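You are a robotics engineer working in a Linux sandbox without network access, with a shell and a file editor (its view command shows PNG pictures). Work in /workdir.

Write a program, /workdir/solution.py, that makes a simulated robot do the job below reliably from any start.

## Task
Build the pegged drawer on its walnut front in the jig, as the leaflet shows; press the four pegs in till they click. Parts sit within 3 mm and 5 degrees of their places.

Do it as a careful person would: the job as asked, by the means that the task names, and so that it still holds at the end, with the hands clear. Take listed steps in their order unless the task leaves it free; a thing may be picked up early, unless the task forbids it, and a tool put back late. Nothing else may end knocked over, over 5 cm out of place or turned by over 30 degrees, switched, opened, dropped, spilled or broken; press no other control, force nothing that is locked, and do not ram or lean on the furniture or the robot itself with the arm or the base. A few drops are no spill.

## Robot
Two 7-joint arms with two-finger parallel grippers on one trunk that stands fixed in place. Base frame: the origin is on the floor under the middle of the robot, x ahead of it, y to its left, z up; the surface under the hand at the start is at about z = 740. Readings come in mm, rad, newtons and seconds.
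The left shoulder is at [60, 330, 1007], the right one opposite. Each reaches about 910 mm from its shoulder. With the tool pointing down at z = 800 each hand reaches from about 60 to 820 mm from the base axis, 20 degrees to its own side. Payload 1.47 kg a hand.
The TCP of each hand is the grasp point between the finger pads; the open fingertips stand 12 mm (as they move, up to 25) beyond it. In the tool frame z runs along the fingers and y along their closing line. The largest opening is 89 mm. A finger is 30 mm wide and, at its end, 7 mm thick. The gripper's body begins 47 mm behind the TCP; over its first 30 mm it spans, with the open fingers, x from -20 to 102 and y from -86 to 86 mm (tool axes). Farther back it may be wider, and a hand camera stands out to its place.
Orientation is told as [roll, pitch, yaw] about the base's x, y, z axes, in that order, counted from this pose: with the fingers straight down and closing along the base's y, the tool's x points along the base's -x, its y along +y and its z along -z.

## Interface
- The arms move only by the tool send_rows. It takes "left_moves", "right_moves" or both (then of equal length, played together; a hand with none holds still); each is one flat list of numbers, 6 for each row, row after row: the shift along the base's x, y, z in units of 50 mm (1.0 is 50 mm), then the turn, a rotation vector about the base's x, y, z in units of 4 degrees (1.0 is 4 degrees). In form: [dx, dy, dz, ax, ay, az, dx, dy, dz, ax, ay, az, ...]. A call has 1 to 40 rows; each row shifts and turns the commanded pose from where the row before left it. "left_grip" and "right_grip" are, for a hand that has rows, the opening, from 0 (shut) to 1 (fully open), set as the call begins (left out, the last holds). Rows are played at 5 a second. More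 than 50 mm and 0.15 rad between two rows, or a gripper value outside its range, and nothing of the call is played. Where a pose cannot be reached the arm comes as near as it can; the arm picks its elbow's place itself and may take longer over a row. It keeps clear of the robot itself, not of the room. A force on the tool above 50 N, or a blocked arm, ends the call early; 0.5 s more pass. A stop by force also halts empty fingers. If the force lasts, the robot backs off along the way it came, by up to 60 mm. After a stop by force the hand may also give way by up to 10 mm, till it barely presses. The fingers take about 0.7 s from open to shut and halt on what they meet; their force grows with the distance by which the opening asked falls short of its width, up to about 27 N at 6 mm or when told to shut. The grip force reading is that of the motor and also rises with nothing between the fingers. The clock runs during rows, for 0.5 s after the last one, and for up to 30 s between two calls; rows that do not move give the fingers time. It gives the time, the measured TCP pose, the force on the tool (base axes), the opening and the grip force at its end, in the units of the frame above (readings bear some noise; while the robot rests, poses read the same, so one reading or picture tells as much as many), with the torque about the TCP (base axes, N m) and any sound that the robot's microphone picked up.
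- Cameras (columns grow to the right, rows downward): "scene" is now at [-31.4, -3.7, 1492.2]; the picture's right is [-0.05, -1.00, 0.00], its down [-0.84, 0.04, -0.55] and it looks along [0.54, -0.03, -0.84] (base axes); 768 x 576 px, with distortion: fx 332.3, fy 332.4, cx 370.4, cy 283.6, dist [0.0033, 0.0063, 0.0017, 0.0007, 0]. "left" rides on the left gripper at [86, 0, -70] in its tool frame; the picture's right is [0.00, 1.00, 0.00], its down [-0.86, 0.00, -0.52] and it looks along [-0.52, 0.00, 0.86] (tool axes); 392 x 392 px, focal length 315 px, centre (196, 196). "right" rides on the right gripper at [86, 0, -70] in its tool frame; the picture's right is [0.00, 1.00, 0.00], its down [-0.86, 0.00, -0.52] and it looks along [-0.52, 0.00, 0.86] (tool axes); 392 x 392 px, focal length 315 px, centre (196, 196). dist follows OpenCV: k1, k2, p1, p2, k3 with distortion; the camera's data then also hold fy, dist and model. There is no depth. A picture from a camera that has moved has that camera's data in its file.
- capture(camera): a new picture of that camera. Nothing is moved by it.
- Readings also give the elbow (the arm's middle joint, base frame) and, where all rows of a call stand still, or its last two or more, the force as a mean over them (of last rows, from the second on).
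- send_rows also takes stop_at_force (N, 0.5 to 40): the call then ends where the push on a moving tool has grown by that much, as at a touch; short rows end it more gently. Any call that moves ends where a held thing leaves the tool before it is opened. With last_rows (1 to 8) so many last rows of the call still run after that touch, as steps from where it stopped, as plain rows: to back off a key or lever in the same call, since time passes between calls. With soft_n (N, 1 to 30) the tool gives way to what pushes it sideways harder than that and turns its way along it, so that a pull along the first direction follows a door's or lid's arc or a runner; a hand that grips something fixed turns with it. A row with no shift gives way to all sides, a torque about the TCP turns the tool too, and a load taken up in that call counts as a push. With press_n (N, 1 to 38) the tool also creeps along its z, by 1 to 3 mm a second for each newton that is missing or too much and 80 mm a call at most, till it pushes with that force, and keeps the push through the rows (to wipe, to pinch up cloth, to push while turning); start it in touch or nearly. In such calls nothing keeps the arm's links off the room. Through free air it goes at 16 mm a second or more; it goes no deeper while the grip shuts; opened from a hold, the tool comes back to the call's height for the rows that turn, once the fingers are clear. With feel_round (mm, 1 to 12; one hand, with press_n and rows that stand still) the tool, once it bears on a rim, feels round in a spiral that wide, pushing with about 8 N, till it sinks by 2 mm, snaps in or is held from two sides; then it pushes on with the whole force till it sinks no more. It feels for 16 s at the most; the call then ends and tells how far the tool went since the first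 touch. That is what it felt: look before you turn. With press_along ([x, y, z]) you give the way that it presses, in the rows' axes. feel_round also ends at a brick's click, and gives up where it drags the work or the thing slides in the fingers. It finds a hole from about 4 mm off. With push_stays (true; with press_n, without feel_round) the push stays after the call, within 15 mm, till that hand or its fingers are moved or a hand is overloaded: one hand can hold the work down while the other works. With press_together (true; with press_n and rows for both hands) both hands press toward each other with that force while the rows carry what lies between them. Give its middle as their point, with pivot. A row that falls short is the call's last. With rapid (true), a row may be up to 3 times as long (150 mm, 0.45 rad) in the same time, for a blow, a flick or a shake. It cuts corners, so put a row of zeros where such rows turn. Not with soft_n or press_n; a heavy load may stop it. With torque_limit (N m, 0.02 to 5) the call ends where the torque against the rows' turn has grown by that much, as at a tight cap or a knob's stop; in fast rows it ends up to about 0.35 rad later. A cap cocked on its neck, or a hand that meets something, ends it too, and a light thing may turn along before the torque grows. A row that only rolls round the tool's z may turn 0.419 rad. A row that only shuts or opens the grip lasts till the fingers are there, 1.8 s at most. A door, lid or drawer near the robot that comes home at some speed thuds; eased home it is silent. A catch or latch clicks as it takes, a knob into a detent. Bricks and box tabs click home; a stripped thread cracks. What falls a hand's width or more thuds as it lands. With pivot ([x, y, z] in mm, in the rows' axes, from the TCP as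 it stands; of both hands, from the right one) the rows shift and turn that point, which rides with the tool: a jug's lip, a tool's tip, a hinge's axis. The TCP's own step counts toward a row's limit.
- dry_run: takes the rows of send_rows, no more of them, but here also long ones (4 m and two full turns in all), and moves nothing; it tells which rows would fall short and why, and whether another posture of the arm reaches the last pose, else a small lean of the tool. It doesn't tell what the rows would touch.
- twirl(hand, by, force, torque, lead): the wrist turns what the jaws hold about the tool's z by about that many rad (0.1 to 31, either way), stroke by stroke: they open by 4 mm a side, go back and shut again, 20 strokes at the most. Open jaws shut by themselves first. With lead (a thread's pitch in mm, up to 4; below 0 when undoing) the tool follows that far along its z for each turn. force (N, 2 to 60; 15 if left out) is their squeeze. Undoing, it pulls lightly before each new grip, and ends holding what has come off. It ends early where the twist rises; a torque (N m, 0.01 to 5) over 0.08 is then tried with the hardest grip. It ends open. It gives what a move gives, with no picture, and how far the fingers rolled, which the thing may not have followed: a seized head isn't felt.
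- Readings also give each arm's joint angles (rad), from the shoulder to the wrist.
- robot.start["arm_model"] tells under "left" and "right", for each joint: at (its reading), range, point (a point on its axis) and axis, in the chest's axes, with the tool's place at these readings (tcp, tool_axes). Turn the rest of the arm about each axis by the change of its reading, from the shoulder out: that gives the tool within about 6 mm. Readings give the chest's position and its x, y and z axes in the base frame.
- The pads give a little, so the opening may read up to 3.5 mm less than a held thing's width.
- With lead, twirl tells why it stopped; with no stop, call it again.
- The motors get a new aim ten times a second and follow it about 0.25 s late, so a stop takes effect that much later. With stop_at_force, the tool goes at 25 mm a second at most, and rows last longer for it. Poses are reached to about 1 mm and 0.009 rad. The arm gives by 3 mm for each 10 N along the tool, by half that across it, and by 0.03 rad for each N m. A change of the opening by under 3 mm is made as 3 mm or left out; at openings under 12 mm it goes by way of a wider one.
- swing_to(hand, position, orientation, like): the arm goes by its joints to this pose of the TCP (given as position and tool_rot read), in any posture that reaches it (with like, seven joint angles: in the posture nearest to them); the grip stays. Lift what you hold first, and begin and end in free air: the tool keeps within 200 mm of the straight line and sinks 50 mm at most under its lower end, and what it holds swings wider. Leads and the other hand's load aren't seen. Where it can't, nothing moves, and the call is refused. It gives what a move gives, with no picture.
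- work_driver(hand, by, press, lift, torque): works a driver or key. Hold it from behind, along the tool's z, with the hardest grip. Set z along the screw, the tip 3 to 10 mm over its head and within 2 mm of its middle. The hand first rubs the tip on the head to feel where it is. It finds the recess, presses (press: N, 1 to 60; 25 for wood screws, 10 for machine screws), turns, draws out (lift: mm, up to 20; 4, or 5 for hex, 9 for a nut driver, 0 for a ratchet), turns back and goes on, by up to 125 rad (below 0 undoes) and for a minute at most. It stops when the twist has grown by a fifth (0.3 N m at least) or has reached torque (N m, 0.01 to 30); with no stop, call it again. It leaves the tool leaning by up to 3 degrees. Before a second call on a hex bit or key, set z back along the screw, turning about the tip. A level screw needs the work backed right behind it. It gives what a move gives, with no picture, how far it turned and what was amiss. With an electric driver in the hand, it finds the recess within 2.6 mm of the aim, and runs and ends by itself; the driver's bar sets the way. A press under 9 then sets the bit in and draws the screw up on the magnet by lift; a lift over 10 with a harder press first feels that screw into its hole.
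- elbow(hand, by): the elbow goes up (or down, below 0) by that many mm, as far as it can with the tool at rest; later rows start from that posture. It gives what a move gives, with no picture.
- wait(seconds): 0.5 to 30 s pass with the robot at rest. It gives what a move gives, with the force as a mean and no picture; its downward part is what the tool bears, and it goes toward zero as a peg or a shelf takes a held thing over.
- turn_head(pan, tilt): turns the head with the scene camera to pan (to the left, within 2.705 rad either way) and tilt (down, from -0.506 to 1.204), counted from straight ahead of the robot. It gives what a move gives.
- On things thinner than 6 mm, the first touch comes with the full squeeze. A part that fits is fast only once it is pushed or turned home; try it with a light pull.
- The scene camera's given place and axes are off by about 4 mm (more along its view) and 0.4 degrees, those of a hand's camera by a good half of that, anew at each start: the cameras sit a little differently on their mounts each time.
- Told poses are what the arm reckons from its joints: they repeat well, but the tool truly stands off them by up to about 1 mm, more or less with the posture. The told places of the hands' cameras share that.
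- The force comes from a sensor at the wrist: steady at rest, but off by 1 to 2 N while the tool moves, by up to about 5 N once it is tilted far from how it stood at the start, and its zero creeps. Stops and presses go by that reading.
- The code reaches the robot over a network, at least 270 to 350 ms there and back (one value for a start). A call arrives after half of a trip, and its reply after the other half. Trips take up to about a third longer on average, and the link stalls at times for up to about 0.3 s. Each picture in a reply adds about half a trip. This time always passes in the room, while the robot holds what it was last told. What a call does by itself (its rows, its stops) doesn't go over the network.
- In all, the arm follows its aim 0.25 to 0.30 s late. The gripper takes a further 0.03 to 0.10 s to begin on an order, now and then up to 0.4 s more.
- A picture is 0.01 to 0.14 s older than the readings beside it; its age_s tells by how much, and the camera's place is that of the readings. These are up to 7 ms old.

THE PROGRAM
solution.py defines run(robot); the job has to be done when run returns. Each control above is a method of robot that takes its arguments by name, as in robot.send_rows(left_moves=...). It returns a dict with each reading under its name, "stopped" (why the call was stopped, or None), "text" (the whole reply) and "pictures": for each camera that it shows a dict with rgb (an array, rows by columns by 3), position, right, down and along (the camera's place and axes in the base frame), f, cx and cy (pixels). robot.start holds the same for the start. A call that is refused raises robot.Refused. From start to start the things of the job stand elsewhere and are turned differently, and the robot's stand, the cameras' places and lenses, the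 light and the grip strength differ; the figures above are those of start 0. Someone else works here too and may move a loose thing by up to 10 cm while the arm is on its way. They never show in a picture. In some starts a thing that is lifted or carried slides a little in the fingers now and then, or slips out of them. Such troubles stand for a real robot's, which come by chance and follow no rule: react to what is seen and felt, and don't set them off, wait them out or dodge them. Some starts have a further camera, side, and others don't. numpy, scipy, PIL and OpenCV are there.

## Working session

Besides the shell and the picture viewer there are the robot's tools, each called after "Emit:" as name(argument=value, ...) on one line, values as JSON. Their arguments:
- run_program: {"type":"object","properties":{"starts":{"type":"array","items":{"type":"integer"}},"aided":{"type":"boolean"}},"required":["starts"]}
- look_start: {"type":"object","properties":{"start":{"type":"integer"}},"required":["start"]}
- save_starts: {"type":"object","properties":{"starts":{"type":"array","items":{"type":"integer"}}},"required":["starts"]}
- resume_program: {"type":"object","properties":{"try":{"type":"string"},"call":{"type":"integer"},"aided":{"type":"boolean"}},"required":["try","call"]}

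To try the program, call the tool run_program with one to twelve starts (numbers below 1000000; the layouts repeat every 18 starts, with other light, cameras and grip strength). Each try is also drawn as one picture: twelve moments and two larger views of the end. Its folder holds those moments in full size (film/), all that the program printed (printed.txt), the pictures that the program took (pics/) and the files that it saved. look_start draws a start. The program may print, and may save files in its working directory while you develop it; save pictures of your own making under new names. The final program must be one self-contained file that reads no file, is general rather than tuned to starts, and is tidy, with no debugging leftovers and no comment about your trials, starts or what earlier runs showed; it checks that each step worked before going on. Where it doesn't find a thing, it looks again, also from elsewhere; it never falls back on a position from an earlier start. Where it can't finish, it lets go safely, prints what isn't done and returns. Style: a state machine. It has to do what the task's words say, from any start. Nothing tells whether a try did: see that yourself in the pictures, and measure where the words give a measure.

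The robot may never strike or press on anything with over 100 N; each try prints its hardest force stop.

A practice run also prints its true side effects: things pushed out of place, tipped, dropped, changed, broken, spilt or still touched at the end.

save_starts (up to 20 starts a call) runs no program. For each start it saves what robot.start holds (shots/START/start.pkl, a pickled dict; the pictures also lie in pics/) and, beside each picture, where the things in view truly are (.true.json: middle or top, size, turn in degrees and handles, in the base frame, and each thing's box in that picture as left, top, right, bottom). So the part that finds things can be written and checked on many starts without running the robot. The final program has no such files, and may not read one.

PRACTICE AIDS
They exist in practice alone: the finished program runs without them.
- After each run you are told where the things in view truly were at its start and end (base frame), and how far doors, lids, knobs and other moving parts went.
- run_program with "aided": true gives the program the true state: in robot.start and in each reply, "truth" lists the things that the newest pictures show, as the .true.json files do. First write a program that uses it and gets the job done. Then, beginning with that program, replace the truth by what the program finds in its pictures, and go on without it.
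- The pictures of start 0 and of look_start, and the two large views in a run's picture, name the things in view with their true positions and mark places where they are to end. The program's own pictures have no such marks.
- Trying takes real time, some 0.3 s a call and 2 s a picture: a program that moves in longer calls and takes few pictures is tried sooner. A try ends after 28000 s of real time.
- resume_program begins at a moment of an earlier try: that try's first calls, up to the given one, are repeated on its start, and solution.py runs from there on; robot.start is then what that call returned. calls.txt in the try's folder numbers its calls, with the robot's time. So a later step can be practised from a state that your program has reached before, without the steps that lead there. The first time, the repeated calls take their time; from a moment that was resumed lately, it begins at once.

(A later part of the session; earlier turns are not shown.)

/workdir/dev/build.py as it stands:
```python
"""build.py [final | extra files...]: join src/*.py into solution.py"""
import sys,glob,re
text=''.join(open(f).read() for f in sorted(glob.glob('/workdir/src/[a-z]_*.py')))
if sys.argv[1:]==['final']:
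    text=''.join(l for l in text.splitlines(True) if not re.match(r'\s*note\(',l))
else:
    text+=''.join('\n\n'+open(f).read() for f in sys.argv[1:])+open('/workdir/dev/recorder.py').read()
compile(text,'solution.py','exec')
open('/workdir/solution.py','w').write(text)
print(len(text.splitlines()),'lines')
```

```bash
cd /workdir; sed -n 331,700p src/f_job.py; cat src/g_run.py
```

```text
        top, home = (pose(self.part.shape.high * Z) for pose in (self.part.pose, self.place()))
        options = []
        for arm, lean, twist in itertools.product(self.cell.arms, (0, 10, -10, 20, -20), span(180, 30)):
            tool = Grip(0, top, 0, tilt_and_yaw(arm.pose())[1] + twist, lean, 0).pose
            options.append((abs(lean) / 3 + abs(twist) / 90 + 2.5 * (arm is not self.arm), arm, [tool + 15 * Z, tool + (home - top)]))
        self.arm, (above, _) = self.easiest(options, f'neither hand can get at the {self.part.name} to press it')
        arm, contact = self.arm, above.local(top + 15 * Z)
        arm.travel(above, 0)
        snapped, left = False, -np.inf
        if arm.feel(above + (home[2] - top[2] - 21) * Z, 4, 3):
            snapped = arm.press(contact, forces, home - 3 * Z)
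            left = arm.pose()(contact)[2] - home[2]
        arm.send(arm.straight(arm.aim + 30 * Z, 10))
        arm.aim = arm.pose()
        note('pushed', self.part.name, snapped, left)
        return -4 < left < (2.5 if snapped else self.proud)

    def press(self):
        """Most parts need no pressing."""

    def sits(self):
        """Whether the hands' cameras show the part in its place, as they stand or else from better places."""
        views = [arm.look() for arm in self.cell.arms if not arm.pose().near(arm.home, 5, 5)]
        return self.seen_in_place(views, (0,)) or self.seen_in_place(self.look_at_place(), (0,))


class SideFitting(Fitting):
    lift, approach = 55, 55
    lies, tips, holds = (90 * X, -90 * X), (45 * Z, -45 * Z), (45, 60, 30, 15, 0)

    def __init__(self, cell, way):
        super().__init__(cell, cell.sides[way])
        self.way = way

    def place(self):
        return self.cell.front.pose @ Pose((5, self.way * PITCH, -HOUSING_DEPTH))

    def places(self):
        return [self.place(), self.place() + (HOUSING_DEPTH + self.hover) * Z]

    def partners(self):
        return [self.cell.front]

    def find(self):
        self.find_in_stand(self.cell.side_stand, SIDE_SLOTS[self.way])

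    def grips(self):
        deep = [Grip(-2, (0, 0, SHOULDER - 25), 15, yaw, lean, 15) for yaw in (0, 180) for lean in span(40, 10)]
        return deep + super().grips()

    def sight(self):
        return [self.place()(HOUSING_DEPTH * Z)], from_direction(raised_direction(125 * self.arm.other().way, 36)), 190

    def seat(self):
        arm, foot = self.arm, np.zeros(3)
        self.bring(lambda: self.place() + HOUSING_DEPTH * Z, foot)
        arm.settle(arm.carrying(self.place() + (HOUSING_DEPTH + 3) * Z))
        arm.feel(arm.carrying(self.place() - 2 * Z), 5)
        if self.part.pose.p[2] > self.place().p[2] + 3:
            arm.feel_round(3, 10)
        self.measure(foot)
        note('side', self.place().inverse() @ self.part.pose)
        if self.part.pose.p[2] > self.place().p[2] + 2.5:
            raise Trouble(f'the {self.part.name} does not go into its housing')
        self.let_go()


class BackFitting(Fitting):
    lift, approach = 30, 45
    lies, tips = (0 * X,), (45 * Y, -45 * Y, 78 * X, -78 * X)
    holds = (0, 10, -10, 20, -20, 30, -30, 45, -45, 60, -60, 102, -102)

    def __init__(self, cell):
        super().__init__(cell, cell.back)

    def shoulder(self, way):
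        """The point of a side that the middle of the back's housing comes to rest on."""
        return self.cell.sides[way].pose((-8, 0, SHOULDER))

    def place(self):
        left, right = self.shoulder(1), self.shoulder(-1)
        return placed((left + right) / 2 + 10 * Z, heading(left - right) - 90)

    def places(self):
        return [self.place(), self.place() + (5 + self.hover) * Z]

    def partners(self):
        return [self.cell.front, *self.cell.sides.values()]

    def find(self):
        if self.setbacks or not self.part.pose:
            self.cell.locate(self.part)

    def sight(self):
        return [self.place()((-35, way * PITCH, -10)) for way in (1, -1)], from_direction(raised_direction(180, 35)), 260

    def seat(self):
        """One housing goes onto its side first; that end then steers the other. Last, the holes are lined up."""
        arm, first = self.arm, self.arm.other().way
        short = -1.5 * self.cell.front.pose.R[:, 0]

        def key(way):
            return np.array([0, way * PITCH, -15])

        def entry(way, roll):
            pose = self.place().turned(self.cell.front.pose.R @ (-first * roll, 0, 0))
            return pose + (self.shoulder(way) + short - pose(key(way)))

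        self.bring(lambda: entry(first, 2.0), key(first))
        self.enter(lambda: entry(first, 2.0), key(first), 3.5, (0, 0.3))
        for offset in DITHER:
            shift = 0.3 * offset[1] * self.cell.front.pose.R[:, 1]
            arm.send(arm.steps(arm.carrying(entry(-first, 1.7) + shift + 2.5 * Z)))
            arm.send(arm.steps(arm.carrying(entry(-first, 0) + shift - 3.8 * Z), 1.5))
            self.measure(key(-first))
            miss = self.part.pose(key(-first)) - self.shoulder(-first)
            note('second end', miss, self.part.pose(key(first)) - self.shoulder(first), arm.read('wrist_force'))
            if miss[2] < -2:
                break
        else:
            raise Trouble('the back does not go onto the second side')
        beyond = 0.3
        for _ in range(6):
            for height in (2.5, -1):
                arm.send(arm.steps(arm.carrying(self.place() @ Pose((beyond, 0, height))), 1.7))
            self.measure(np.zeros(3))
            gap = -min(self.place().local(self.part.pose(key(way)))[0] for way in (1, -1))
            note('gap', gap, beyond)
            if gap < 0.6:
                break
            beyond += 0.4 * gap
        else:
            raise Trouble('the back does not come into line with the sides')
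        self.let_go()


class PegFitting(Fitting):
    lift, approach, hover = 40, 30, 20
    spins = [spin * Z for spin in range(0, 360, 30)]
    lies, heights, leans, gap, margin = (90 * Y,), (0, 7, 14, 21), 9, 6.5, 0
    wobble = np.array([1, 1, 0.4, 1, 1, 0.01])
    proud, loose = 0.3, 15.5

    def __init__(self, cell, peg, way, row):
        super().__init__(cell, peg)
        self.way, self.row = way, row

    def rim(self):
        """The mouth of the back's hole."""
        return self.cell.back.pose @ Pose((self.row + 3, self.way * PITCH, 0))

    def socket(self):
        """The mouth of the side's hole under it."""
        return self.cell.sides[self.way].pose((self.row - 5, 0, SHOULDER))

    def place(self):
        return self.rim() @ Pose(-PEG_SHANK * Z)

    def places(self):
        return [self.rim() - 11 * Z, self.rim() + self.hover * Z]

    def partners(self):
        return [self.cell.front, *self.cell.sides.values(), self.cell.back]

    def find(self):
        """Take the pegs of the rack first, but none from a slot where that has failed; they are all alike."""
        cell, last = self.cell, self.part.pose
        slots = [slot for slot in RACK_SLOTS[::-self.way]
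                 if all(norm(tool(20 * Z) - cell.rack.pose(slot(33 * Z))) > 17 for _, tool, _ in self.tried)]
        cell.view_rack([self.part] + [peg for peg in cell.pegs if peg is not self.part and not peg.rest], slots)
        if not self.part.pose:
            self.part.pose = last
            cell.locate(self.part)

    def grips(self):
        """By the head. To shift a peg that lies against something, also nearer to its tip, or by its ends."""
        pose, head = self.part.pose, np.array([0, 0, 33])
        if self.part.upright():
            return [Grip(0, head, 6.7, yaw, lean, 13, self.gap) for yaw in range(0, 360, 30) for lean in span(30, 15)]
        frame, reach = pose.inverse() @ placed(pose(head), heading(pose.R[:, 2])), min(5.8, pose(head)[2] - TABLE - 1.3)
        grips = [Grip(0, 0 * X, reach, yaw, lean, 13, self.gap, frame) for yaw in (0, 180) for lean in span(60, 10)]
        grips += [Grip(2, -12 * X, reach, yaw, 0, 13, self.gap, frame) for yaw in (0, 180)]
        return grips + [Grip(2 + abs(aside) / 12, (-14, aside, 0), reach, yaw + twist, 0, PEG_LENGTH, self.gap, frame)
                        for aside in span(12, 4) for yaw in (90, -90) for twist in span(6, 6) if abs(pose.R[2, 2]) < 0.3]

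    def sight(self):
        closing = (self.rim() @ self.grip.pose).R[:, 1]

        def cost(pose, direction):
            return abs(angle_between(direction, Z) - 60) / 15 + abs(abs(wrap(2 * (heading(direction) - heading(closing)))) / 2 - 55) / 25
        return [self.rim().p], cost, 170

    def seat(self):
        """The peg goes through the back and draws it into line with the side. If the fingers have room, they push it on till it holds."""
        arm, peg, tip = self.arm, self.part, np.zeros(3)
        self.bring(self.rim, tip)
        self.enter(self.rim, tip, 4)
        socket = self.socket()
        way = np.append((socket - self.rim().p)[:2], socket[2] - peg.pose.p[2])
        meeting, room = arm.aim + way, clearance(arm.pose()(gripper_points(arm.load_width)), self.partners()) + way[2] - 1
        if room < 4.5:
            arm.feel(meeting - room * Z, 5)
            note('socket shallow', room)
            return self.let_go()
        for offset in DITHER[2:8]:
            aside = np.append(np.multiply(offset, 0.7), 0)
            arm.send(arm.steps(meeting + aside + 3 * Z))
            arm.feel(meeting + aside - 4.5 * Z, 5)
            if peg.pose.p[2] > socket[2] - 3.5:
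                arm.press(arm.grasp.p, (7, 11, 15), np.append(peg.pose.p[:2], socket[2] - 4))
            note('socket', peg.pose.p - socket, socket - self.rim().p, room)
            if peg.pose.p[2] < socket[2] - 2.5:
                break
        self.let_go()

    def press(self):
        if not self.push(range(8, 39, 5)):
            raise Trouble('the peg does not click home')


class BottomFitting(Fitting):
    lift, approach = 45, 50
    spins = (0 * Z, 180 * Z, 180 * X, 180 * Y)
    holds, gap, heights = (0, 20, -20, 40, -40, 60, -60, 75, -75), 10, range(0, 161, 32)
    wobble = STANDING * (1, 1, 1, 0.3, 3, 1)
    proud, loose = 2.5, 30

    def __init__(self, cell):
        super().__init__(cell, cell.bottom)

    def place(self):
        return self.cell.front.pose @ Pose((29, 0, 83))

    def slot(self, way):
        """The middle of a groove's mouth, as deep in as the bottom reaches."""
        return self.cell.sides[way].pose((24, -2 * way, 171))

    def rim(self):
        left, right = self.slot(1), self.slot(-1)
        return placed((left + right) / 2 + 89 * Z, heading(left - right) - 90)

    def places(self):
        return [self.rim(), self.rim() + (self.hover + 5) * Z, self.place() + 35 * Z]

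    def partners(self):
        return [self.cell.front, *self.cell.sides.values(), self.cell.back]

    def find(self):
        self.find_in_stand(self.cell.bottom_stand, BOTTOM_SLOT)

    def sight(self):
        way = self.arm.other().way
        return [self.slot(way)], from_direction(raised_direction(135 * way, 40)), 200

    def seat(self):
        """One corner goes into its groove first, then the other; the bottom slides the last bit by itself."""
        arm, first = self.arm, self.arm.other().way

        def key(way):
            return np.array([0, way * 105.5, -89])

        def entry():
            pose = self.rim().turned(self.cell.front.pose.R @ (-first * 2.0, 0, 0))
            return pose + (self.slot(first) - first * 1.0 * self.cell.front.pose.R[:, 1] - pose(key(first)))

        self.bring(entry, key(first))
        self.enter(entry, key(first), 4, (0.3, 0))
        for offset in DITHER:
            shift = 0.3 * offset[0] * self.cell.front.pose.R[:, 0]
            touched = arm.feel(arm.carrying(self.rim() + shift - 7 * Z), 4)
            self.measure(key(-first))
            miss = self.part.pose(key(-first)) - self.slot(-first)
            note('second corner', touched, miss, self.part.pose(key(first)) - self.slot(first))
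            if miss[2] < -5:
                break
            arm.line(arm.carrying(entry() - 4 * Z), 3)
        else:
            raise Trouble('the bottom does not go into the second groove')
        arm.feel(arm.carrying(self.place() + 28 * Z), 6, 4)
        self.measure(np.zeros(3))
        if self.part.pose.p[2] > self.place().p[2] + 50:
            raise Trouble('the bottom sticks in the grooves')
        self.let_go()

    def press(self):
        if not self.push((6, 11)):
            raise Trouble('the bottom does not go all the way down')


# ---------------------------------------------------------------- the state machine

class State(enum.Enum):
    SURVEY = enum.auto()    # find the fixtures and calibrate the cameras
    CHOOSE = enum.auto()    # pick the leaflet's next step
    FIND = enum.auto()      # measure where its part is
    SHIFT = enum.auto()     # lay a part that lies awkwardly down elsewhere, or push it there
    TAKE = enum.auto()
    SEAT = enum.auto()
    PRESS = enum.auto()
    CHECK = enum.auto()
    RECOVER = enum.auto()   # get clear after a trouble and decide where to go on
    FINISH = enum.auto()    # let go, park the arms and report
    END = enum.auto()


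class Job:
    """Each state is a method that does its step and names the next state."""

    PATIENCE = 14   # setbacks with one part before giving up

    def __init__(self, robot):
        self.cell = cell = Cell(robot)
        holes = itertools.product(PEG_ROWS, (-1, 1))
        self.fittings = [SideFitting(cell, -1), SideFitting(cell, 1), BackFitting(cell),
                         *(PegFitting(cell, peg, way, row) for peg, (row, way) in zip(cell.pegs, holes)), BottomFitting(cell)]
        self.fitting = self.fittings[0]
        self.failed = None

    def run(self):
        state = State.SURVEY
        while state is not State.END:
            try:
                state = getattr(self, state.name.lower())()
            except (Trouble, self.cell.robot.Refused) as trouble:
                print(f'{state.name.lower()}: {trouble}')
                note('TROUBLE', trouble)
                self.fitting.setbacks += 1
                self.failed = self.failed if state is State.RECOVER else state
                state = State.RECOVER
            if state in (State.RECOVER, State.SHIFT) and self.fitting.setbacks > self.PATIENCE:
                state = State.FINISH

    def survey(self):
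        cell = self.cell
        cell.survey()
        cell.calibrate()
        cell.align_head()
        cell.view_rack(cell.pegs, RACK_SLOTS)
        cell.view_stand(cell.bottom_stand)
        cell.locate(cell.back)
        return State.CHOOSE

    def choose(self):
        for self.fitting in self.fittings:
            if not self.fitting.done:
                return State.FIND
        return State.FINISH

    def find(self):
        fitting = self.fitting
        if fitting.found_in_place():
            return State.TAKE if self.failed is State.PRESS and fitting.caught() and fitting.plan() else State.PRESS
        fitting.find()
        return State.TAKE if fitting.plan() else State.SHIFT

    def shift(self):
        fitting = self.fitting
        target = fitting.plan_shift()
        if target:
            fitting.take()
            fitting.put_down(target)
        else:
            fitting.nudge()
        fitting.setbacks += 1
        return State.FIND

    def take(self):
        self.fitting.watcher = None
        self.fitting.watch()
        self.fitting.take()
        return State.SEAT

    def seat(self):
        self.fitting.seat()
        return State.PRESS

    def press(self):
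        self.fitting.press()
        return State.CHECK

    def check(self):
        fitting = self.fitting
        if not fitting.sits():
            raise Trouble(f'the {fitting.part.name} does not sit right')
        fitting.done, fitting.part.rest = True, fitting.part.pose
        return State.CHOOSE

    def recover(self):
        """Lift the hand clear. A held part is tried again, or now and then put back to be gripped anew."""
        fitting, arm = self.fitting, self.fitting.arm
        if self.failed is State.SURVEY:
            return State.SURVEY
        if arm and arm.pose().p[2] < 1000:
            arm.feel(arm.aim + 20 * Z, 10, 4)
        if arm and arm.load:
            if self.failed is not State.SHIFT and fitting.setbacks % 3:
                return State.SEAT
            fitting.put_down(fitting.origin)
        return State.FIND

    def finish(self):
        for arm in self.cell.arms:
            try:
                if arm.load:
                    self.fitting.put_down(self.fitting.origin)
                arm.park()
            except (Trouble, self.cell.robot.Refused) as trouble:
                print(f'finish: {trouble}')
        missing = [fitting.part.name for fitting in self.fittings if not fitting.done]
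        print(f'Not done: {", ".join(missing)}.' if missing else 'The drawer is built.')
        return State.END


def run(robot):
    Job(robot).run()
```

```bash
cd /workdir; cat dev/x_drop.py; cat dev/recorder.py; cat dev/log.sh; cat dev/after.sh; cat dev/pic.py | head -60
```

```text
DROPS = {'peg': 0.6, 'bottom': 1.0}      # chance that the first carry of such a part is dropped
ONLY = [0, 1, 2, 3, 6, 7]
FLIP = 0.4                                                        # fittings to do: the first n, or a list
_send, _hold, _init = Arm.send, Arm.hold, Job.__init__
_D = {'left': {}, 'seen': set()}
def _job(self, robot):
    _init(self, robot)
    _D['rng'] = np.random.default_rng(int(robot.start['pictures']['scene']['rgb'][::37, ::41].astype(int).sum()))
    self.fittings = self.fittings[:ONLY] if isinstance(ONLY, int) else [self.fittings[k] for k in ONLY]
    _D['job'] = self
def _holding(self, part):
    if part not in _D['seen']:
        _D['seen'].add(part)
        if _D['rng'].random() < DROPS.get(part.name, 0):
            f = _D['job'].fitting
            total = f.lift + norm((f.place().p - part.pose.p)[:2]) + abs(f.places()[1].p[2] - part.pose.p[2] - f.lift) * 0.5
            _D['left'][part] = _D['rng'].uniform(25, total)
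    _hold(self, part)
def _sending(self, poses, width=None, **options):
    part = self.load
    if part in _D['left'] and not options:
        run = np.cumsum(norm(np.diff([self.aim.p] + [p.p for p in poses], axis=0)))
        if run[-1] > _D['left'][part]:
            k = int(np.argmax(run > _D['left'].pop(part)))
            if k > 1: _send(self, poses[:k - 1])
            rest = (poses[max(k - 1, 0):] + [poses[-1]] * 3)[:3]
            self.load = None
            _send(self, rest, self.load_width + 7)
            note('DROP', part.name, self.pose() @ self.grasp)
            self.load = part
            return _send(self, [self.aim] * 4, 0)
        _D['left'][part] -= run[-1]
    return _send(self, poses, width, **options)
Arm.send, Arm.hold, Job.__init__ = _sending, _holding, _job
_find = Job.find
def _finding(self):
    state, f = _find(self), self.fitting
    if f.part is self.cell.back and not _D.get('flip'):
        _D['flip'] = True
        if _D['rng'].random() < FLIP:
            for spin in (0, 180, 90, -90):
                laid = Body('b', BACK, (f.part.pose @ Pose(R=turn(180 * Y))).turned(spin * Z)); laid.pose = rested(laid)
                if clearance(laid.skin(), self.cell.things([f.part])) < 10 or not self.cell.on_table(laid.skin()): continue
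                for tip in f.tips[2:]:
                    target = tipped(laid, tip)
                    if f.plan([target, target + 30 * Z]):
                        _D['seen'].add(f.part); f.take(); f.put_down(target); f.setbacks += 1; note('FLIPPED'); print('flipped')
                        return State.FIND
            return _find(self)
    return state
Job.find = _finding


import pickle as _pk, time as _tm
_LOG = {'pics': [], 't0': _tm.process_time()}
np.set_printoptions(precision=2, suppress=True, linewidth=200)
def _f(a):
    if isinstance(a, Pose): return str(np.r_[a.p, turn_of(a.R)])
    if isinstance(a, (float, np.floating)): return '%.2f' % a
    return str(a)
def show(p): return np.r_[p.p, turn_of(p.R)]
def _all(c): return [c.front, c.side_stand, c.bottom_stand, c.rack, c.leaflet, *c.parts()]
def _p(x): return x and (x.p, x.R)
def _state(cell):
    return dict(read={k: v for k, v in cell.reading.items() if k not in ('pictures', 'text', 'arm_model')}, start=cell.robot.start, extent=cell.extent,
        poses=[_p(b.pose) for b in _all(cell)], mounts=[_p(m.mount) for m in cell.arms] + [_p(cell.head_mount)],
        load=[(_all(cell).index(m.load), _p(m.grasp), m.load_width) if m.load else None for m in cell.arms])
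def note(kind, *a):
    if kind == 'picture':
        cam, pic, cell = a
        _LOG['pics'].append(dict(cam=cam, pic=pic, **_state(cell)))
        _LOG.setdefault('lines', []).append('  pic %d %s t=%.0f' % (len(_LOG['pics']) - 1, cam, cell.reading['clock']))
    elif kind == 'fitted':
        cell, views = a
        for v in views:
            for d in _LOG['pics'][-6:]:
                if np.array_equal(d['pic']['rgb'][200], v.image[200]): d.update(poses=_state(cell)['poses'], slack=v.slack)
    elif kind == 'mask': pass
    elif kind == 'stuck':
        arm, goal = a
        _LOG.setdefault('stuck', []).append(dict(arm=arm.name, goal=(goal.p, goal.R), **_state(arm.cell)))
        _LOG.setdefault('lines', []).append('stuck %s %s' % (arm.name, _f(goal)))
    elif kind in ('send', 'swing'):
        arm, st = a; r = arm.cell.reading; p = arm.pose(); tilt, yaw = tilt_and_yaw(p); _LOG['calls'] = _LOG.get('calls', 0) + 1
        _LOG.setdefault('lines', []).append('  %s %s t=%.1f p=%s tilt=%s yaw=%.1f F=%s w=%.1f q=%s %s %s' % (kind, arm.name[0], r['clock'], np.round(p.p, 1), np.round(tilt[:2], 1), yaw, arm.read('wrist_force'), arm.read('width'), np.round(arm.joints(), 1), (st or '')[:90], r.get('heard') or ''))
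    else:
        _LOG.setdefault('lines', []).append(kind + ' ' + ' '.join(_f(x) for x in a))
_run = run
def run(robot):
    try: _run(robot)
    finally:
        _pk.dump(_LOG['pics'], open('pics.pkl', 'wb'))
        _pk.dump(_LOG.get('stuck', []), open('stuck.pkl', 'wb'))
        open('log.txt', 'w').write('\n'.join(_LOG.get('lines', [])) + '\n')
        print('cpu %.0f s, %d pictures, %d moves' % (_tm.process_time() - _LOG['t0'], len(_LOG['pics']), _LOG.get('calls', 0)))
#!/bin/bash
# log.sh start [all|pattern]: the last log of that start
d=$(ls -d /workdir/runs/*_start$1 | tail -1); echo $d
if [ -z "$2" ]; then grep -v "^  " $d/log.txt; else grep -E "$2" $d/log.txt; fi | cut -c1-${W:-200} | sed 's/  */ /g; s/\[ /[/g'
#!/bin/bash
# after.sh start regex before after [nth]: compact log round the nth match
d=$(ls -d /workdir/runs/*_start$1 | tail -1); n=$(grep -nE "$2" $d/log.txt | sed -n "${5:-1}p" | cut -d: -f1)
sed -n "$((n-$3)),$((n+$4))p" $d/log.txt | grep -vE "${X:-^refit|^credible}" | sed 's/  */ /g; s/q=\[[^]]*\]//; s/\[ /[/g; s/ t=[0-9.]*//' | cut -c1-${W:-130}
"""pic.py start i j k ... [s=scale] [raw] [cols=n]: pictures of the last run with the model as it stood at the next picture or stuck"""
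exec(open('/workdir/dev/lib.py').read())
a=sys.argv[1:]; P=load(int(a[0]) if a[0].isdigit() else '/workdir/runs/'+a[0]); opt=dict(x.split('=') for x in a[1:] if '=' in x); ims=[]
for i in [int(x) for x in a[1:] if x.lstrip('-').isdigit()]:
    d=P[i]; c=cell_of(d); v=view_of(d,c); B=c.things()
    im=draw(v,[] if 'raw' in a else [b for b in B if b.name not in('arm base','prop','rail','jig','leaflet')],B,s=float(opt.get('s',1.5)))
    cv2.putText(im,'%d %s'%(i%len(P),d['cam']),(4,14),0,0.5,(255,255,255)); ims.append(im)
tile(ims,int(opt.get('cols',min(len(ims),2 if len(ims)<5 else 3))))
```

```bash
cd /workdir; python3 dev/build.py; rm -rf tmp/src_040; cp -r src tmp/src_040; grep -c DROPS solution.py
```

```text
2422 lines
0
```

Emit:
run_program(starts=[112,113,114,115,116,117,118,119,120,121,122,123])

```text
start 112: the program ran to its end; ended at 892 s after 450 calls; force stops 0; side effects: none; picture: runs/040_start112/film.png
truly, at the start (base frame, mm): left maple side middle [565.0, 415.0, 832.0], turned -90.0 degrees; right maple side middle [565.0, 345.0, 831.0], turned -90.0 degrees; housed maple back middle [729.0, -96.0, 748.0], turned 61.0 degrees; sliding plywood bottom middle [578.0, -210.0, 835.0], turned -90.0 degrees; button peg middle [430.0, 434.0, 763.0], turned -90.0 degrees; button peg middle [430.0, 398.0, 763.0], turned -90.0 degrees; button peg middle [430.0, 362.0, 763.0], turned -90.0 degrees; button peg middle [372.0, 299.0, 745.0], turned 134.0 degrees; grooved drawer front middle [530.0, 100.0, 761.0], turned -90.0 degrees; leaflet middle [793.0, 298.0, 873.0], turned -71.0 degrees
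truly, at the end (base frame, mm): left maple side middle [535.0, 208.0, 847.0], turned -90.0 degrees; right maple side middle [535.0, -8.0, 846.0], turned -90.0 degrees; housed maple back middle [527.0, 100.0, 924.0], turned -90.0 degrees; sliding plywood bottom middle [559.0, 101.0, 852.0], turned -90.0 degrees; button peg middle [515.0, 208.0, 923.0], turned -90.0 degrees; button peg middle [543.0, -8.0, 923.0], turned -91.0 degrees; button peg middle [515.0, -8.0, 923.0], turned -90.0 degrees; button peg middle [543.0, 208.0, 924.0], turned 43.0 degrees
seat: the bottom sticks in the grooves
The drawer is built.
cpu 129 s, 114 pictures, 254 moves

start 113: the program ran to its end; ended at 956 s after 439 calls; force stops 0; side effects: none; picture: runs/040_start113/film.png
truly, at the start (base frame, mm): left maple side middle [515.0, 215.0, 832.0], turned -90.0 degrees; right maple side middle [515.0, 145.0, 831.0], turned -90.0 degrees; housed maple back middle [439.0, -514.0, 748.0], turned 81.0 degrees; sliding plywood bottom middle [528.0, -410.0, 835.0], turned -90.0 degrees; button peg middle [380.0, 234.0, 763.0], turned -90.0 degrees; button peg middle [380.0, 198.0, 763.0], turned -90.0 degrees; button peg middle [380.0, 162.0, 763.0], turned -90.0 degrees; button peg middle [380.0, 126.0, 763.0], turned -90.0 degrees; grooved drawer front middle [480.0, -100.0, 761.0], turned -90.0 degrees
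truly, at the end (base frame, mm): left maple side middle [485.0, 8.0, 847.0], turned -90.0 degrees; right maple side middle [484.0, -208.0, 846.0], turned -90.0 degrees; housed maple back middle [477.0, -100.0, 925.0], turned -90.0 degrees; sliding plywood bottom middle [509.0, -101.0, 852.0], turned -90.0 degrees; button peg middle [465.0, 8.0, 923.0], turned -89.0 degrees; button peg middle [493.0, 8.0, 923.0], turned -90.0 degrees; button peg middle [492.0, -208.0, 923.0], turned -90.0 degrees; button peg middle [464.0, -208.0, 923.0], turned -90.0 degrees
The drawer is built.
cpu 148 s, 101 pictures, 257 moves

start 114: the program ran to its end; ended at 963 s after 448 calls; force stops 0; side effects: none; picture: runs/040_start114/film.png
truly, at the start (base frame, mm): left maple side middle [465.0, 365.0, 832.0], turned -90.0 degrees; right maple side middle [465.0, 295.0, 831.0], turned -90.0 degrees; housed maple back middle [299.0, -75.0, 748.0], turned 103.0 degrees; sliding plywood bottom middle [478.0, -260.0, 835.0], turned -90.0 degrees; button peg middle [343.0, 425.0, 745.0], turned -139.0 degrees; button peg middle [330.0, 348.0, 763.0], turned -90.0 degrees; button peg middle [330.0, 312.0, 763.0], turned -90.0 degrees; button peg middle [330.0, 276.0, 763.0], turned -90.0 degrees; grooved drawer front middle [430.0, 50.0, 761.0], turned -90.0 degrees; leaflet middle [622.0, 156.0, 873.0], turned -88.0 degrees
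truly, at the end (base frame, mm): left maple side middle [435.0, 157.0, 847.0], turned -90.0 degrees; right maple side middle [435.0, -58.0, 846.0], turned -90.0 degrees; housed maple back middle [427.0, 50.0, 924.0], turned -90.0 degrees; sliding plywood bottom middle [459.0, 50.0, 852.0], turned -90.0 degrees; button peg middle [443.0, 157.0, 923.0], turned -114.0 degrees; button peg middle [415.0, 157.0, 923.0], turned -90.0 degrees; button peg middle [443.0, -58.0, 923.0], turned -90.0 degrees; button peg middle [415.0, -58.0, 923.0], turned -90.0 degrees
The drawer is built.
cpu 141 s, 102 pictures, 259 moves

start 115: the program ran to its end; ended at 1008 s after 495 calls; force stops 0; side effects: none; picture: runs/040_start115/film.png
truly, at the start (base frame, mm): left maple side middle [465.0, 315.0, 832.0], turned -90.0 degrees; right maple side middle [465.0, 245.0, 831.0], turned -90.0 degrees; housed maple back middle [356.0, -374.0, 748.0], turned 97.0 degrees; sliding plywood bottom middle [478.0, -310.0, 835.0], turned -90.0 degrees; button peg middle [330.0, 334.0, 763.0], turned -90.0 degrees; button peg middle [330.0, 298.0, 763.0], turned -90.0 degrees; button peg middle [330.0, 262.0, 763.0], turned -90.0 degrees; button peg middle [258.0, 121.0, 745.0], turned -55.0 degrees; grooved drawer front middle [430.0, 0.0, 761.0], turned -90.0 degrees; leaflet middle [707.0, 80.0, 873.0], turned -92.0 degrees
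truly, at the end (base frame, mm): left maple side middle [435.0, 107.0, 847.0], turned -90.0 degrees; right maple side middle [435.0, -108.0, 846.0], turned -90.0 degrees; housed maple back middle [427.0, 0.0, 925.0], turned -90.0 degrees; sliding plywood bottom middle [459.0, 0.0, 852.0], turned -90.0 degrees; button peg middle [443.0, 107.0, 923.0], turned 52.0 degrees; button peg middle [415.0, 107.0, 923.0], turned -91.0 degrees; button peg middle [415.0, -108.0, 923.0], turned -90.0 degrees; button peg middle [443.0, -108.0, 923.0], turned 53.0 degrees
seat: the peg slipped out of the fingers
The drawer is built.
cpu 130 s, 109 pictures, 288 moves

start 116: the program ran to its end; ended at 985 s after 466 calls; force stops 0; side effects: none; picture: runs/040_start116/film.png
truly, at the start (base frame, mm): left maple side middle [515.0, 315.0, 832.0], turned -90.0 degrees; right maple side middle [515.0, 245.0, 831.0], turned -90.0 degrees; housed maple back middle [317.0, -81.0, 748.0], turned -76.0 degrees; sliding plywood bottom middle [528.0, -310.0, 835.0], turned -90.0 degrees; button peg middle [380.0, 334.0, 763.0], turned -90.0 degrees; button peg middle [380.0, 298.0, 763.0], turned -90.0 degrees; button peg middle [380.0, 262.0, 763.0], turned -90.0 degrees; button peg middle [451.0, 197.0, 745.0], turned 77.0 degrees; grooved drawer front middle [480.0, 0.0, 761.0], turned -90.0 degrees; leaflet middle [716.0, 73.0, 873.0], turned -105.0 degrees
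truly, at the end (base frame, mm): left maple side middle [485.0, 107.0, 847.0], turned -90.0 degrees; right maple side middle [485.0, -108.0, 846.0], turned -90.0 degrees; housed maple back middle [477.0, 0.0, 925.0], turned -90.0 degrees; sliding plywood bottom middle [509.0, 0.0, 853.0], turned -90.0 degrees; button peg middle [466.0, 107.0, 923.0], turned -90.0 degrees; button peg middle [493.0, -108.0, 923.0], turned -90.0 degrees; button peg middle [465.0, -108.0, 923.0], turned -90.0 degrees; button peg middle [494.0, 107.0, 923.0], turned -70.0 degrees
The drawer is built.
cpu 131 s, 106 pictures, 271 moves

start 117: the program ran to its end; ended at 1007 s after 467 calls; force stops 0; side effects: none; picture: runs/040_start117/film.png
truly, at the start (base frame, mm): left maple side middle [515.0, 315.0, 832.0], turned -90.0 degrees; right maple side middle [515.0, 245.0, 831.0], turned -90.0 degrees; housed maple back middle [410.0, -435.0, 748.0], turned 56.0 degrees; sliding plywood bottom middle [528.0, -310.0, 835.0], turned -90.0 degrees; button peg middle [380.0, 334.0, 763.0], turned -90.0 degrees; button peg middle [380.0, 298.0, 763.0], turned -90.0 degrees; button peg middle [380.0, 262.0, 763.0], turned -90.0 degrees; button peg middle [366.0, 55.0, 745.0], turned 124.0 degrees; grooved drawer front middle [480.0, 0.0, 761.0], turned -90.0 degrees; leaflet middle [686.0, 120.0, 873.0], turned -89.0 degrees
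truly, at the end (base frame, mm): left maple side middle [485.0, 107.0, 847.0], turned -90.0 degrees; right maple side middle [485.0, -108.0, 846.0], turned -90.0 degrees; housed maple back middle [477.0, 0.0, 925.0], turned -90.0 degrees; sliding plywood bottom middle [509.0, -1.0, 852.0], turned -90.0 degrees; button peg middle [465.0, 107.0, 923.0], turned -90.0 degrees; button peg middle [493.0, -108.0, 923.0], turned -90.0 degrees; button peg middle [465.0, -108.0, 923.0], turned -90.0 degrees; button peg middle [493.0, 107.0, 923.0], turned 56.0 degrees
The drawer is built.
cpu 131 s, 106 pictures, 269 moves

start 118: the program ran to its end; ended at 888 s after 420 calls; force stops 0; side effects: none; picture: runs/040_start118/film.png
truly, at the start (base frame, mm): left maple side middle [465.0, 265.0, 832.0], turned -90.0 degrees; right maple side middle [465.0, 195.0, 831.0], turned -90.0 degrees; housed maple back middle [349.0, -430.0, 748.0], turned -127.0 degrees; sliding plywood bottom middle [478.0, -360.0, 835.0], turned -90.0 degrees; button peg middle [330.0, 284.0, 763.0], turned -90.0 degrees; button peg middle [330.0, 248.0, 763.0], turned -90.0 degrees; button peg middle [330.0, 212.0, 763.0], turned -90.0 degrees; button peg middle [330.0, 176.0, 763.0], turned -90.0 degrees; grooved drawer front middle [430.0, -50.0, 761.0], turned -90.0 degrees; leaflet middle [694.0, 199.0, 873.0], turned -81.0 degrees
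truly, at the end (base frame, mm): left maple side middle [435.0, 57.0, 847.0], turned -90.0 degrees; right maple side middle [434.0, -158.0, 846.0], turned -90.0 degrees; housed maple back middle [427.0, -50.0, 925.0], turned -90.0 degrees; sliding plywood bottom middle [459.0, -50.0, 852.0], turned -90.0 degrees; button peg middle [415.0, 58.0, 923.0], turned -90.0 degrees; button peg middle [443.0, 57.0, 923.0], turned -89.0 degrees; button peg middle [443.0, -158.0, 923.0], turned -90.0 degrees; button peg middle [415.0, -158.0, 923.0], turned -90.0 degrees
The drawer is built.
cpu 135 s, 101 pictures, 244 moves

start 119: the program ran to its end; ended at 1001 s after 472 calls; force stops 0; side effects: none; picture: runs/040_start119/film.png
truly, at the start (base frame, mm): left maple side middle [465.0, 315.0, 832.0], turned -90.0 degrees; right maple side middle [465.0, 245.0, 831.0], turned -90.0 degrees; housed maple back middle [335.0, -284.0, 748.0], turned 27.0 degrees; sliding plywood bottom middle [478.0, -310.0, 835.0], turned -90.0 degrees; button peg middle [330.0, 334.0, 763.0], turned -90.0 degrees; button peg middle [330.0, 298.0, 763.0], turned -90.0 degrees; button peg middle [330.0, 262.0, 763.0], turned -90.0 degrees; button peg middle [326.0, 195.0, 745.0], turned 92.0 degrees; grooved drawer front middle [430.0, 0.0, 761.0], turned -90.0 degrees; leaflet middle [690.0, 44.0, 873.0], turned -100.0 degrees
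truly, at the end (base frame, mm): left maple side middle [434.0, 107.0, 847.0], turned -90.0 degrees; right maple side middle [435.0, -108.0, 846.0], turned -90.0 degrees; housed maple back middle [427.0, 0.0, 925.0], turned -90.0 degrees; sliding plywood bottom middle [459.0, 0.0, 852.0], turned -90.0 degrees; button peg middle [415.0, 107.0, 923.0], turned -90.0 degrees; button peg middle [443.0, -108.0, 924.0], turned -91.0 degrees; button peg middle [415.0, -108.0, 923.0], turned -89.0 degrees; button peg middle [443.0, 107.0, 923.0], turned 152.0 degrees
The drawer is built.
cpu 131 s, 108 pictures, 273 moves

start 120: the program ran to its end; ended at 914 s after 444 calls; force stops 0; side effects: none; picture: runs/040_start120/film.png
truly, at the start (base frame, mm): left maple side middle [515.0, 265.0, 832.0], turned -90.0 degrees; right maple side middle [515.0, 195.0, 831.0], turned -90.0 degrees; housed maple back middle [647.0, -109.0, 748.0], turned -105.0 degrees; sliding plywood bottom middle [528.0, -360.0, 835.0], turned -90.0 degrees; button peg middle [380.0, 284.0, 763.0], turned -90.0 degrees; button peg middle [380.0, 248.0, 763.0], turned -90.0 degrees; button peg middle [380.0, 212.0, 763.0], turned -90.0 degrees; button peg middle [380.0, 176.0, 763.0], turned -90.0 degrees; grooved drawer front middle [480.0, -50.0, 761.0], turned -90.0 degrees
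truly, at the end (base frame, mm): left maple side middle [485.0, 58.0, 846.0], turned -90.0 degrees; right maple side middle [485.0, -157.0, 846.0], turned -90.0 degrees; housed maple back middle [477.0, -49.0, 924.0], turned -90.0 degrees; sliding plywood bottom middle [509.0, -49.0, 852.0], turned -90.0 degrees; button peg middle [465.0, 58.0, 923.0], turned -90.0 degrees; button peg middle [493.0, 58.0, 923.0], turned -91.0 degrees; button peg middle [493.0, -157.0, 923.0], turned 0.0 degrees; button peg middle [465.0, -157.0, 923.0], turned -64.0 degrees
take: the back is not where it was
The drawer is built.
cpu 129 s, 104 pictures, 260 moves

start 121: the program ran to its end; ended at 979 s after 474 calls; force stops 0; side effects: none; picture: runs/040_start121/film.png
truly, at the start (base frame, mm): left maple side middle [465.0, 365.0, 832.0], turned -90.0 degrees; right maple side middle [465.0, 295.0, 831.0], turned -90.0 degrees; housed maple back middle [293.0, -71.0, 748.0], turned -70.0 degrees; sliding plywood bottom middle [478.0, -260.0, 835.0], turned -90.0 degrees; button peg middle [330.0, 384.0, 763.0], turned -90.0 degrees; button peg middle [330.0, 348.0, 763.0], turned -90.0 degrees; button peg middle [330.0, 312.0, 763.0], turned -90.0 degrees; button peg middle [330.0, 240.0, 745.0], turned 72.0 degrees; grooved drawer front middle [430.0, 50.0, 761.0], turned -90.0 degrees; leaflet middle [725.0, 169.0, 873.0], turned -89.0 degrees
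truly, at the end (base frame, mm): left maple side middle [434.0, 157.0, 847.0], turned -90.0 degrees; right maple side middle [436.0, -58.0, 846.0], turned -90.0 degrees; housed maple back middle [427.0, 50.0, 924.0], turned -90.0 degrees; sliding plywood bottom middle [459.0, 50.0, 852.0], turned -90.0 degrees; button peg middle [415.0, 157.0, 923.0], turned -90.0 degrees; button peg middle [444.0, -58.0, 923.0], turned -90.0 degrees; button peg middle [416.0, -58.0, 923.0], turned -117.0 degrees; button peg middle [443.0, 157.0, 923.0], turned 157.0 degrees
The drawer is built.
cpu 139 s, 110 pictures, 277 moves

start 122: the program ran to its end; ended at 1241 s after 596 calls; force stops 0; side effects: none; picture: runs/040_start122/film.png
truly, at the start (base frame, mm): left maple side middle [615.0, 115.0, 832.0], turned -90.0 degrees; right maple side middle [615.0, 45.0, 831.0], turned -90.0 degrees; housed maple back middle [484.0, -586.0, 748.0], turned -27.0 degrees; sliding plywood bottom middle [628.0, -510.0, 835.0], turned -90.0 degrees; button peg middle [470.0, 172.0, 745.0], turned 90.0 degrees; button peg middle [480.0, 98.0, 763.0], turned -90.0 degrees; button peg middle [480.0, 62.0, 763.0], turned -90.0 degrees; button peg middle [480.0, 26.0, 763.0], turned -90.0 degrees; grooved drawer front middle [580.0, -200.0, 761.0], turned -90.0 degrees
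truly, at the end (base frame, mm): left maple side middle [585.0, -93.0, 847.0], turned -90.0 degrees; right maple side middle [585.0, -308.0, 846.0], turned -90.0 degrees; housed maple back middle [577.0, -200.0, 925.0], turned -90.0 degrees; sliding plywood bottom middle [609.0, -200.0, 852.0], turned -90.0 degrees; button peg middle [594.0, -93.0, 923.0], turned 102.0 degrees; button peg middle [565.0, -308.0, 923.0], turned -66.0 degrees; button peg middle [566.0, -93.0, 923.0], turned -101.0 degrees; button peg middle [593.0, -308.0, 923.0], turned -20.0 degrees
seat: the peg slipped out of the fingers
take: the peg slipped out of the fingers
The drawer is built.
cpu 200 s, 128 pictures, 340 moves

start 123: the program ran to its end; ended at 369 s after 177 calls; force stops 0; side effects: none; picture: runs/040_start123/film.png
truly, at the start (base frame, mm): left maple side middle [615.0, 265.0, 832.0], turned -90.0 degrees; right maple side middle [615.0, 195.0, 831.0], turned -90.0 degrees; housed maple back middle [510.0, -407.0, 748.0], turned 76.0 degrees; sliding plywood bottom middle [628.0, -360.0, 835.0], turned -90.0 degrees; button peg middle [419.0, 271.0, 745.0], turned -45.0 degrees; button peg middle [480.0, 248.0, 763.0], turned -90.0 degrees; button peg middle [480.0, 212.0, 763.0], turned -90.0 degrees; button peg middle [480.0, 176.0, 763.0], turned -90.0 degrees; grooved drawer front middle [580.0, -50.0, 761.0], turned -90.0 degrees; leaflet middle [823.0, 239.0, 873.0], turned -100.0 degrees
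truly, at the end (base frame, mm): left maple side middle [585.0, 57.0, 847.0], turned -90.0 degrees; right maple side middle [585.0, -158.0, 846.0], turned -90.0 degrees; housed maple back middle [578.0, -50.0, 924.0], turned -90.0 degrees; sliding plywood bottom middle [628.0, -360.0, 835.0], turned -90.0 degrees; grooved drawer front middle [580.0, -50.0, 761.0], turned -90.0 degrees
find: the left hand has no clear way
find: the left hand has no clear way
find: the left hand has no clear way
find: the left hand has no clear way
find: the left hand has no clear way
find: the left hand has no clear way
find: the left hand has no clear way
find: the left hand has no clear way
find: the left hand has no clear way
find: the left hand has no clear way
find: the left hand has no clear way
find: the left hand has no clear way
find: the left hand has no clear way
find: the left hand has no clear way
find: the left hand has no clear way
finish: the left hand has no clear way
Not done: peg, peg, peg, peg, bottom.
cpu 83 s, 47 pictures, 89 moves
```

```bash
cd /workdir; X='^refit|^credible|^fitted' W=200 dev/after.sh 123 '^stuck' 22 8; echo ------; X='^refit|^credible|^fitted' W=200 dev/after.sh 112 'TROUBLE' 14 12
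```

```text
 send r p=[575.4 -48.1 943.3] tilt=[-2.6 -0.1] yaw=90.0 F=[0.0, -0.6, -2.2] w=57.7  
 send r p=[575.6 -47.9 940.3] tilt=[-0.8 -0.3] yaw=90.0 F=[-0.2, -0.7, -2.8] w=57.7  
 pic 41 right
 pic 42 left
measure back [575.98 -50.23 933.65 -0.38 -0.14 0.04] 1 in hand moved [0.13 -0.34 0.03 -0.03 -0.03 0.01]
second end [-1.83 0.46 -3.04] [-1.85 0.33 -4.52] [-0.2, -0.7, -2.8]
 send r p=[577.8 -48.3 941. ] tilt=[-0.8 -0.2] yaw=90.0 F=[-0.6, -0.7, -2.7] w=57.7  
 send r p=[577.8 -48. 939.2] tilt=[-0.5 -0.2] yaw=90.0 F=[-0.7, -0.9, -0.7] w=57.7  
 pic 43 right
 pic 44 left
measure back [578.19 -50.12 932.11 0.11 0.14 0. ] 1 in hand moved [0.04 0.17 -0.42 0.2 0.12 -0.04]
gap -0.33 0.30
 send r p=[577.3 -48.4 938.1] tilt=[-0.4 -0.1] yaw=90.0 F=[-0.5, -0.6, -1.2] w=76.0  
 send r p=[576.8 -48.1 983.2] tilt=[-0.4 -0.1] yaw=90.0 F=[-0.3, -0.7, -1.3] w=76.0  
 pic 45 left
 pic 46 right
in place back [357] [0.12 0.6 -0.33 0.04 0.17 -0.07]
 send r p=[576.6 -48.2 1070.4] tilt=[-0.4 -0.2] yaw=90.0 F=[-0.2, -0.7, -1.3] w=76.0  
 swing r p=[149.6 -710.4 1106.7] tilt=[0. -0.1] yaw=99.7 F=[0.0, -0.5, -1.3] w=76.0  
stuck left [411.9 -33.3 1070. 82.64 129.1 22.32]
TROUBLE the left hand has no clear way
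stuck left [411.9 -33.3 1070. 82.64 129.1 22.32]
TROUBLE the left hand has no clear way
stuck left [411.9 -33.3 1070. 82.64 129.1 22.32]
TROUBLE the left hand has no clear way
stuck left [411.9 -33.3 1070. 82.64 129.1 22.32]
TROUBLE the left hand has no clear way
stuck left [411.9 -33.3 1070. 82.64 129.1 22.32]
------
 send r p=[559.4 96.7 1107.9] tilt=[21.9 -0.4] yaw=89.6 F=[0.2, -1.9, -1.1] w=4.8  
 send r p=[558.7 93.5 1103.7] tilt=[23.7 -0. ] yaw=90.2 F=[0.2, -0.4, -0.1] w=4.8  stopped in row 3 (right hand): the force on the tool changed by as much as was asked; the 
 pic 98 right
 pic 99 left
measure bottom [557.66 100.05 1014.52 0.18 0.39 0.16] 1 in hand moved [-0.15 -0.99 -0.22 0.35 0.17 -0.14]
second corner True [-1.53 0.68 -6.31] [-1.61 1.28 -5.58]
 send r p=[559.7 94.5 1100. ] tilt=[23.7 -0.6] yaw=89.8 F=[0.1, -0.3, -0.9] w=4.8  stopped in row 4 (right hand): the force on the tool changed by as much as was asked; the 
 pic 100 right
 pic 101 left
measure bottom [559.28 101.9 1011.93 -0.79 -0.07 -0.04] 1 in hand moved [-0.09 0.75 1.1 -1.02 -0.04 0.28]
measure bottom [559.2 93.46 1012.71 -6.28 -0.18 -0.37] 2 in hand moved [-0.13 -7.69 1.92 -6.52 -0.17 -0.06]
TROUBLE the bottom sticks in the grooves
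 send r p=[558.6 94.9 1155.4] tilt=[28. 0.1] yaw=90.2 F=[0.2, -0.4, -0.6] w=4.8  
 pic 102 right
 pic 103 left
measure bottom [557.99 99.89 1068.99 -2.17 0.12 0.11] 2 in hand moved [0.7 -0.44 0.7 -0.12 -0.2 -0.08]
 send r p=[557.4 96. 1114.4] tilt=[27.9 0.5] yaw=90.4 F=[0.2, -0.4, -0.6] w=4.8  
 pic 104 right
 pic 105 left
measure bottom [556.64 100.82 1028.08 -2.19 0.3 0.36] 1 in hand moved [0.33 -0.08 0.09 0.03 -0.12 -0.03]
 send r p=[558.5 96.2 1112.7] tilt=[27.9 0.5] yaw=90.4 F=[0.2, -0.4, -0.5] w=4.8  
 send r p=[558.6 96.1 1106.7] tilt=[27.9 0.3] yaw=90.4 F=[0.3, -0.1, -0.3] w=4.8  
```

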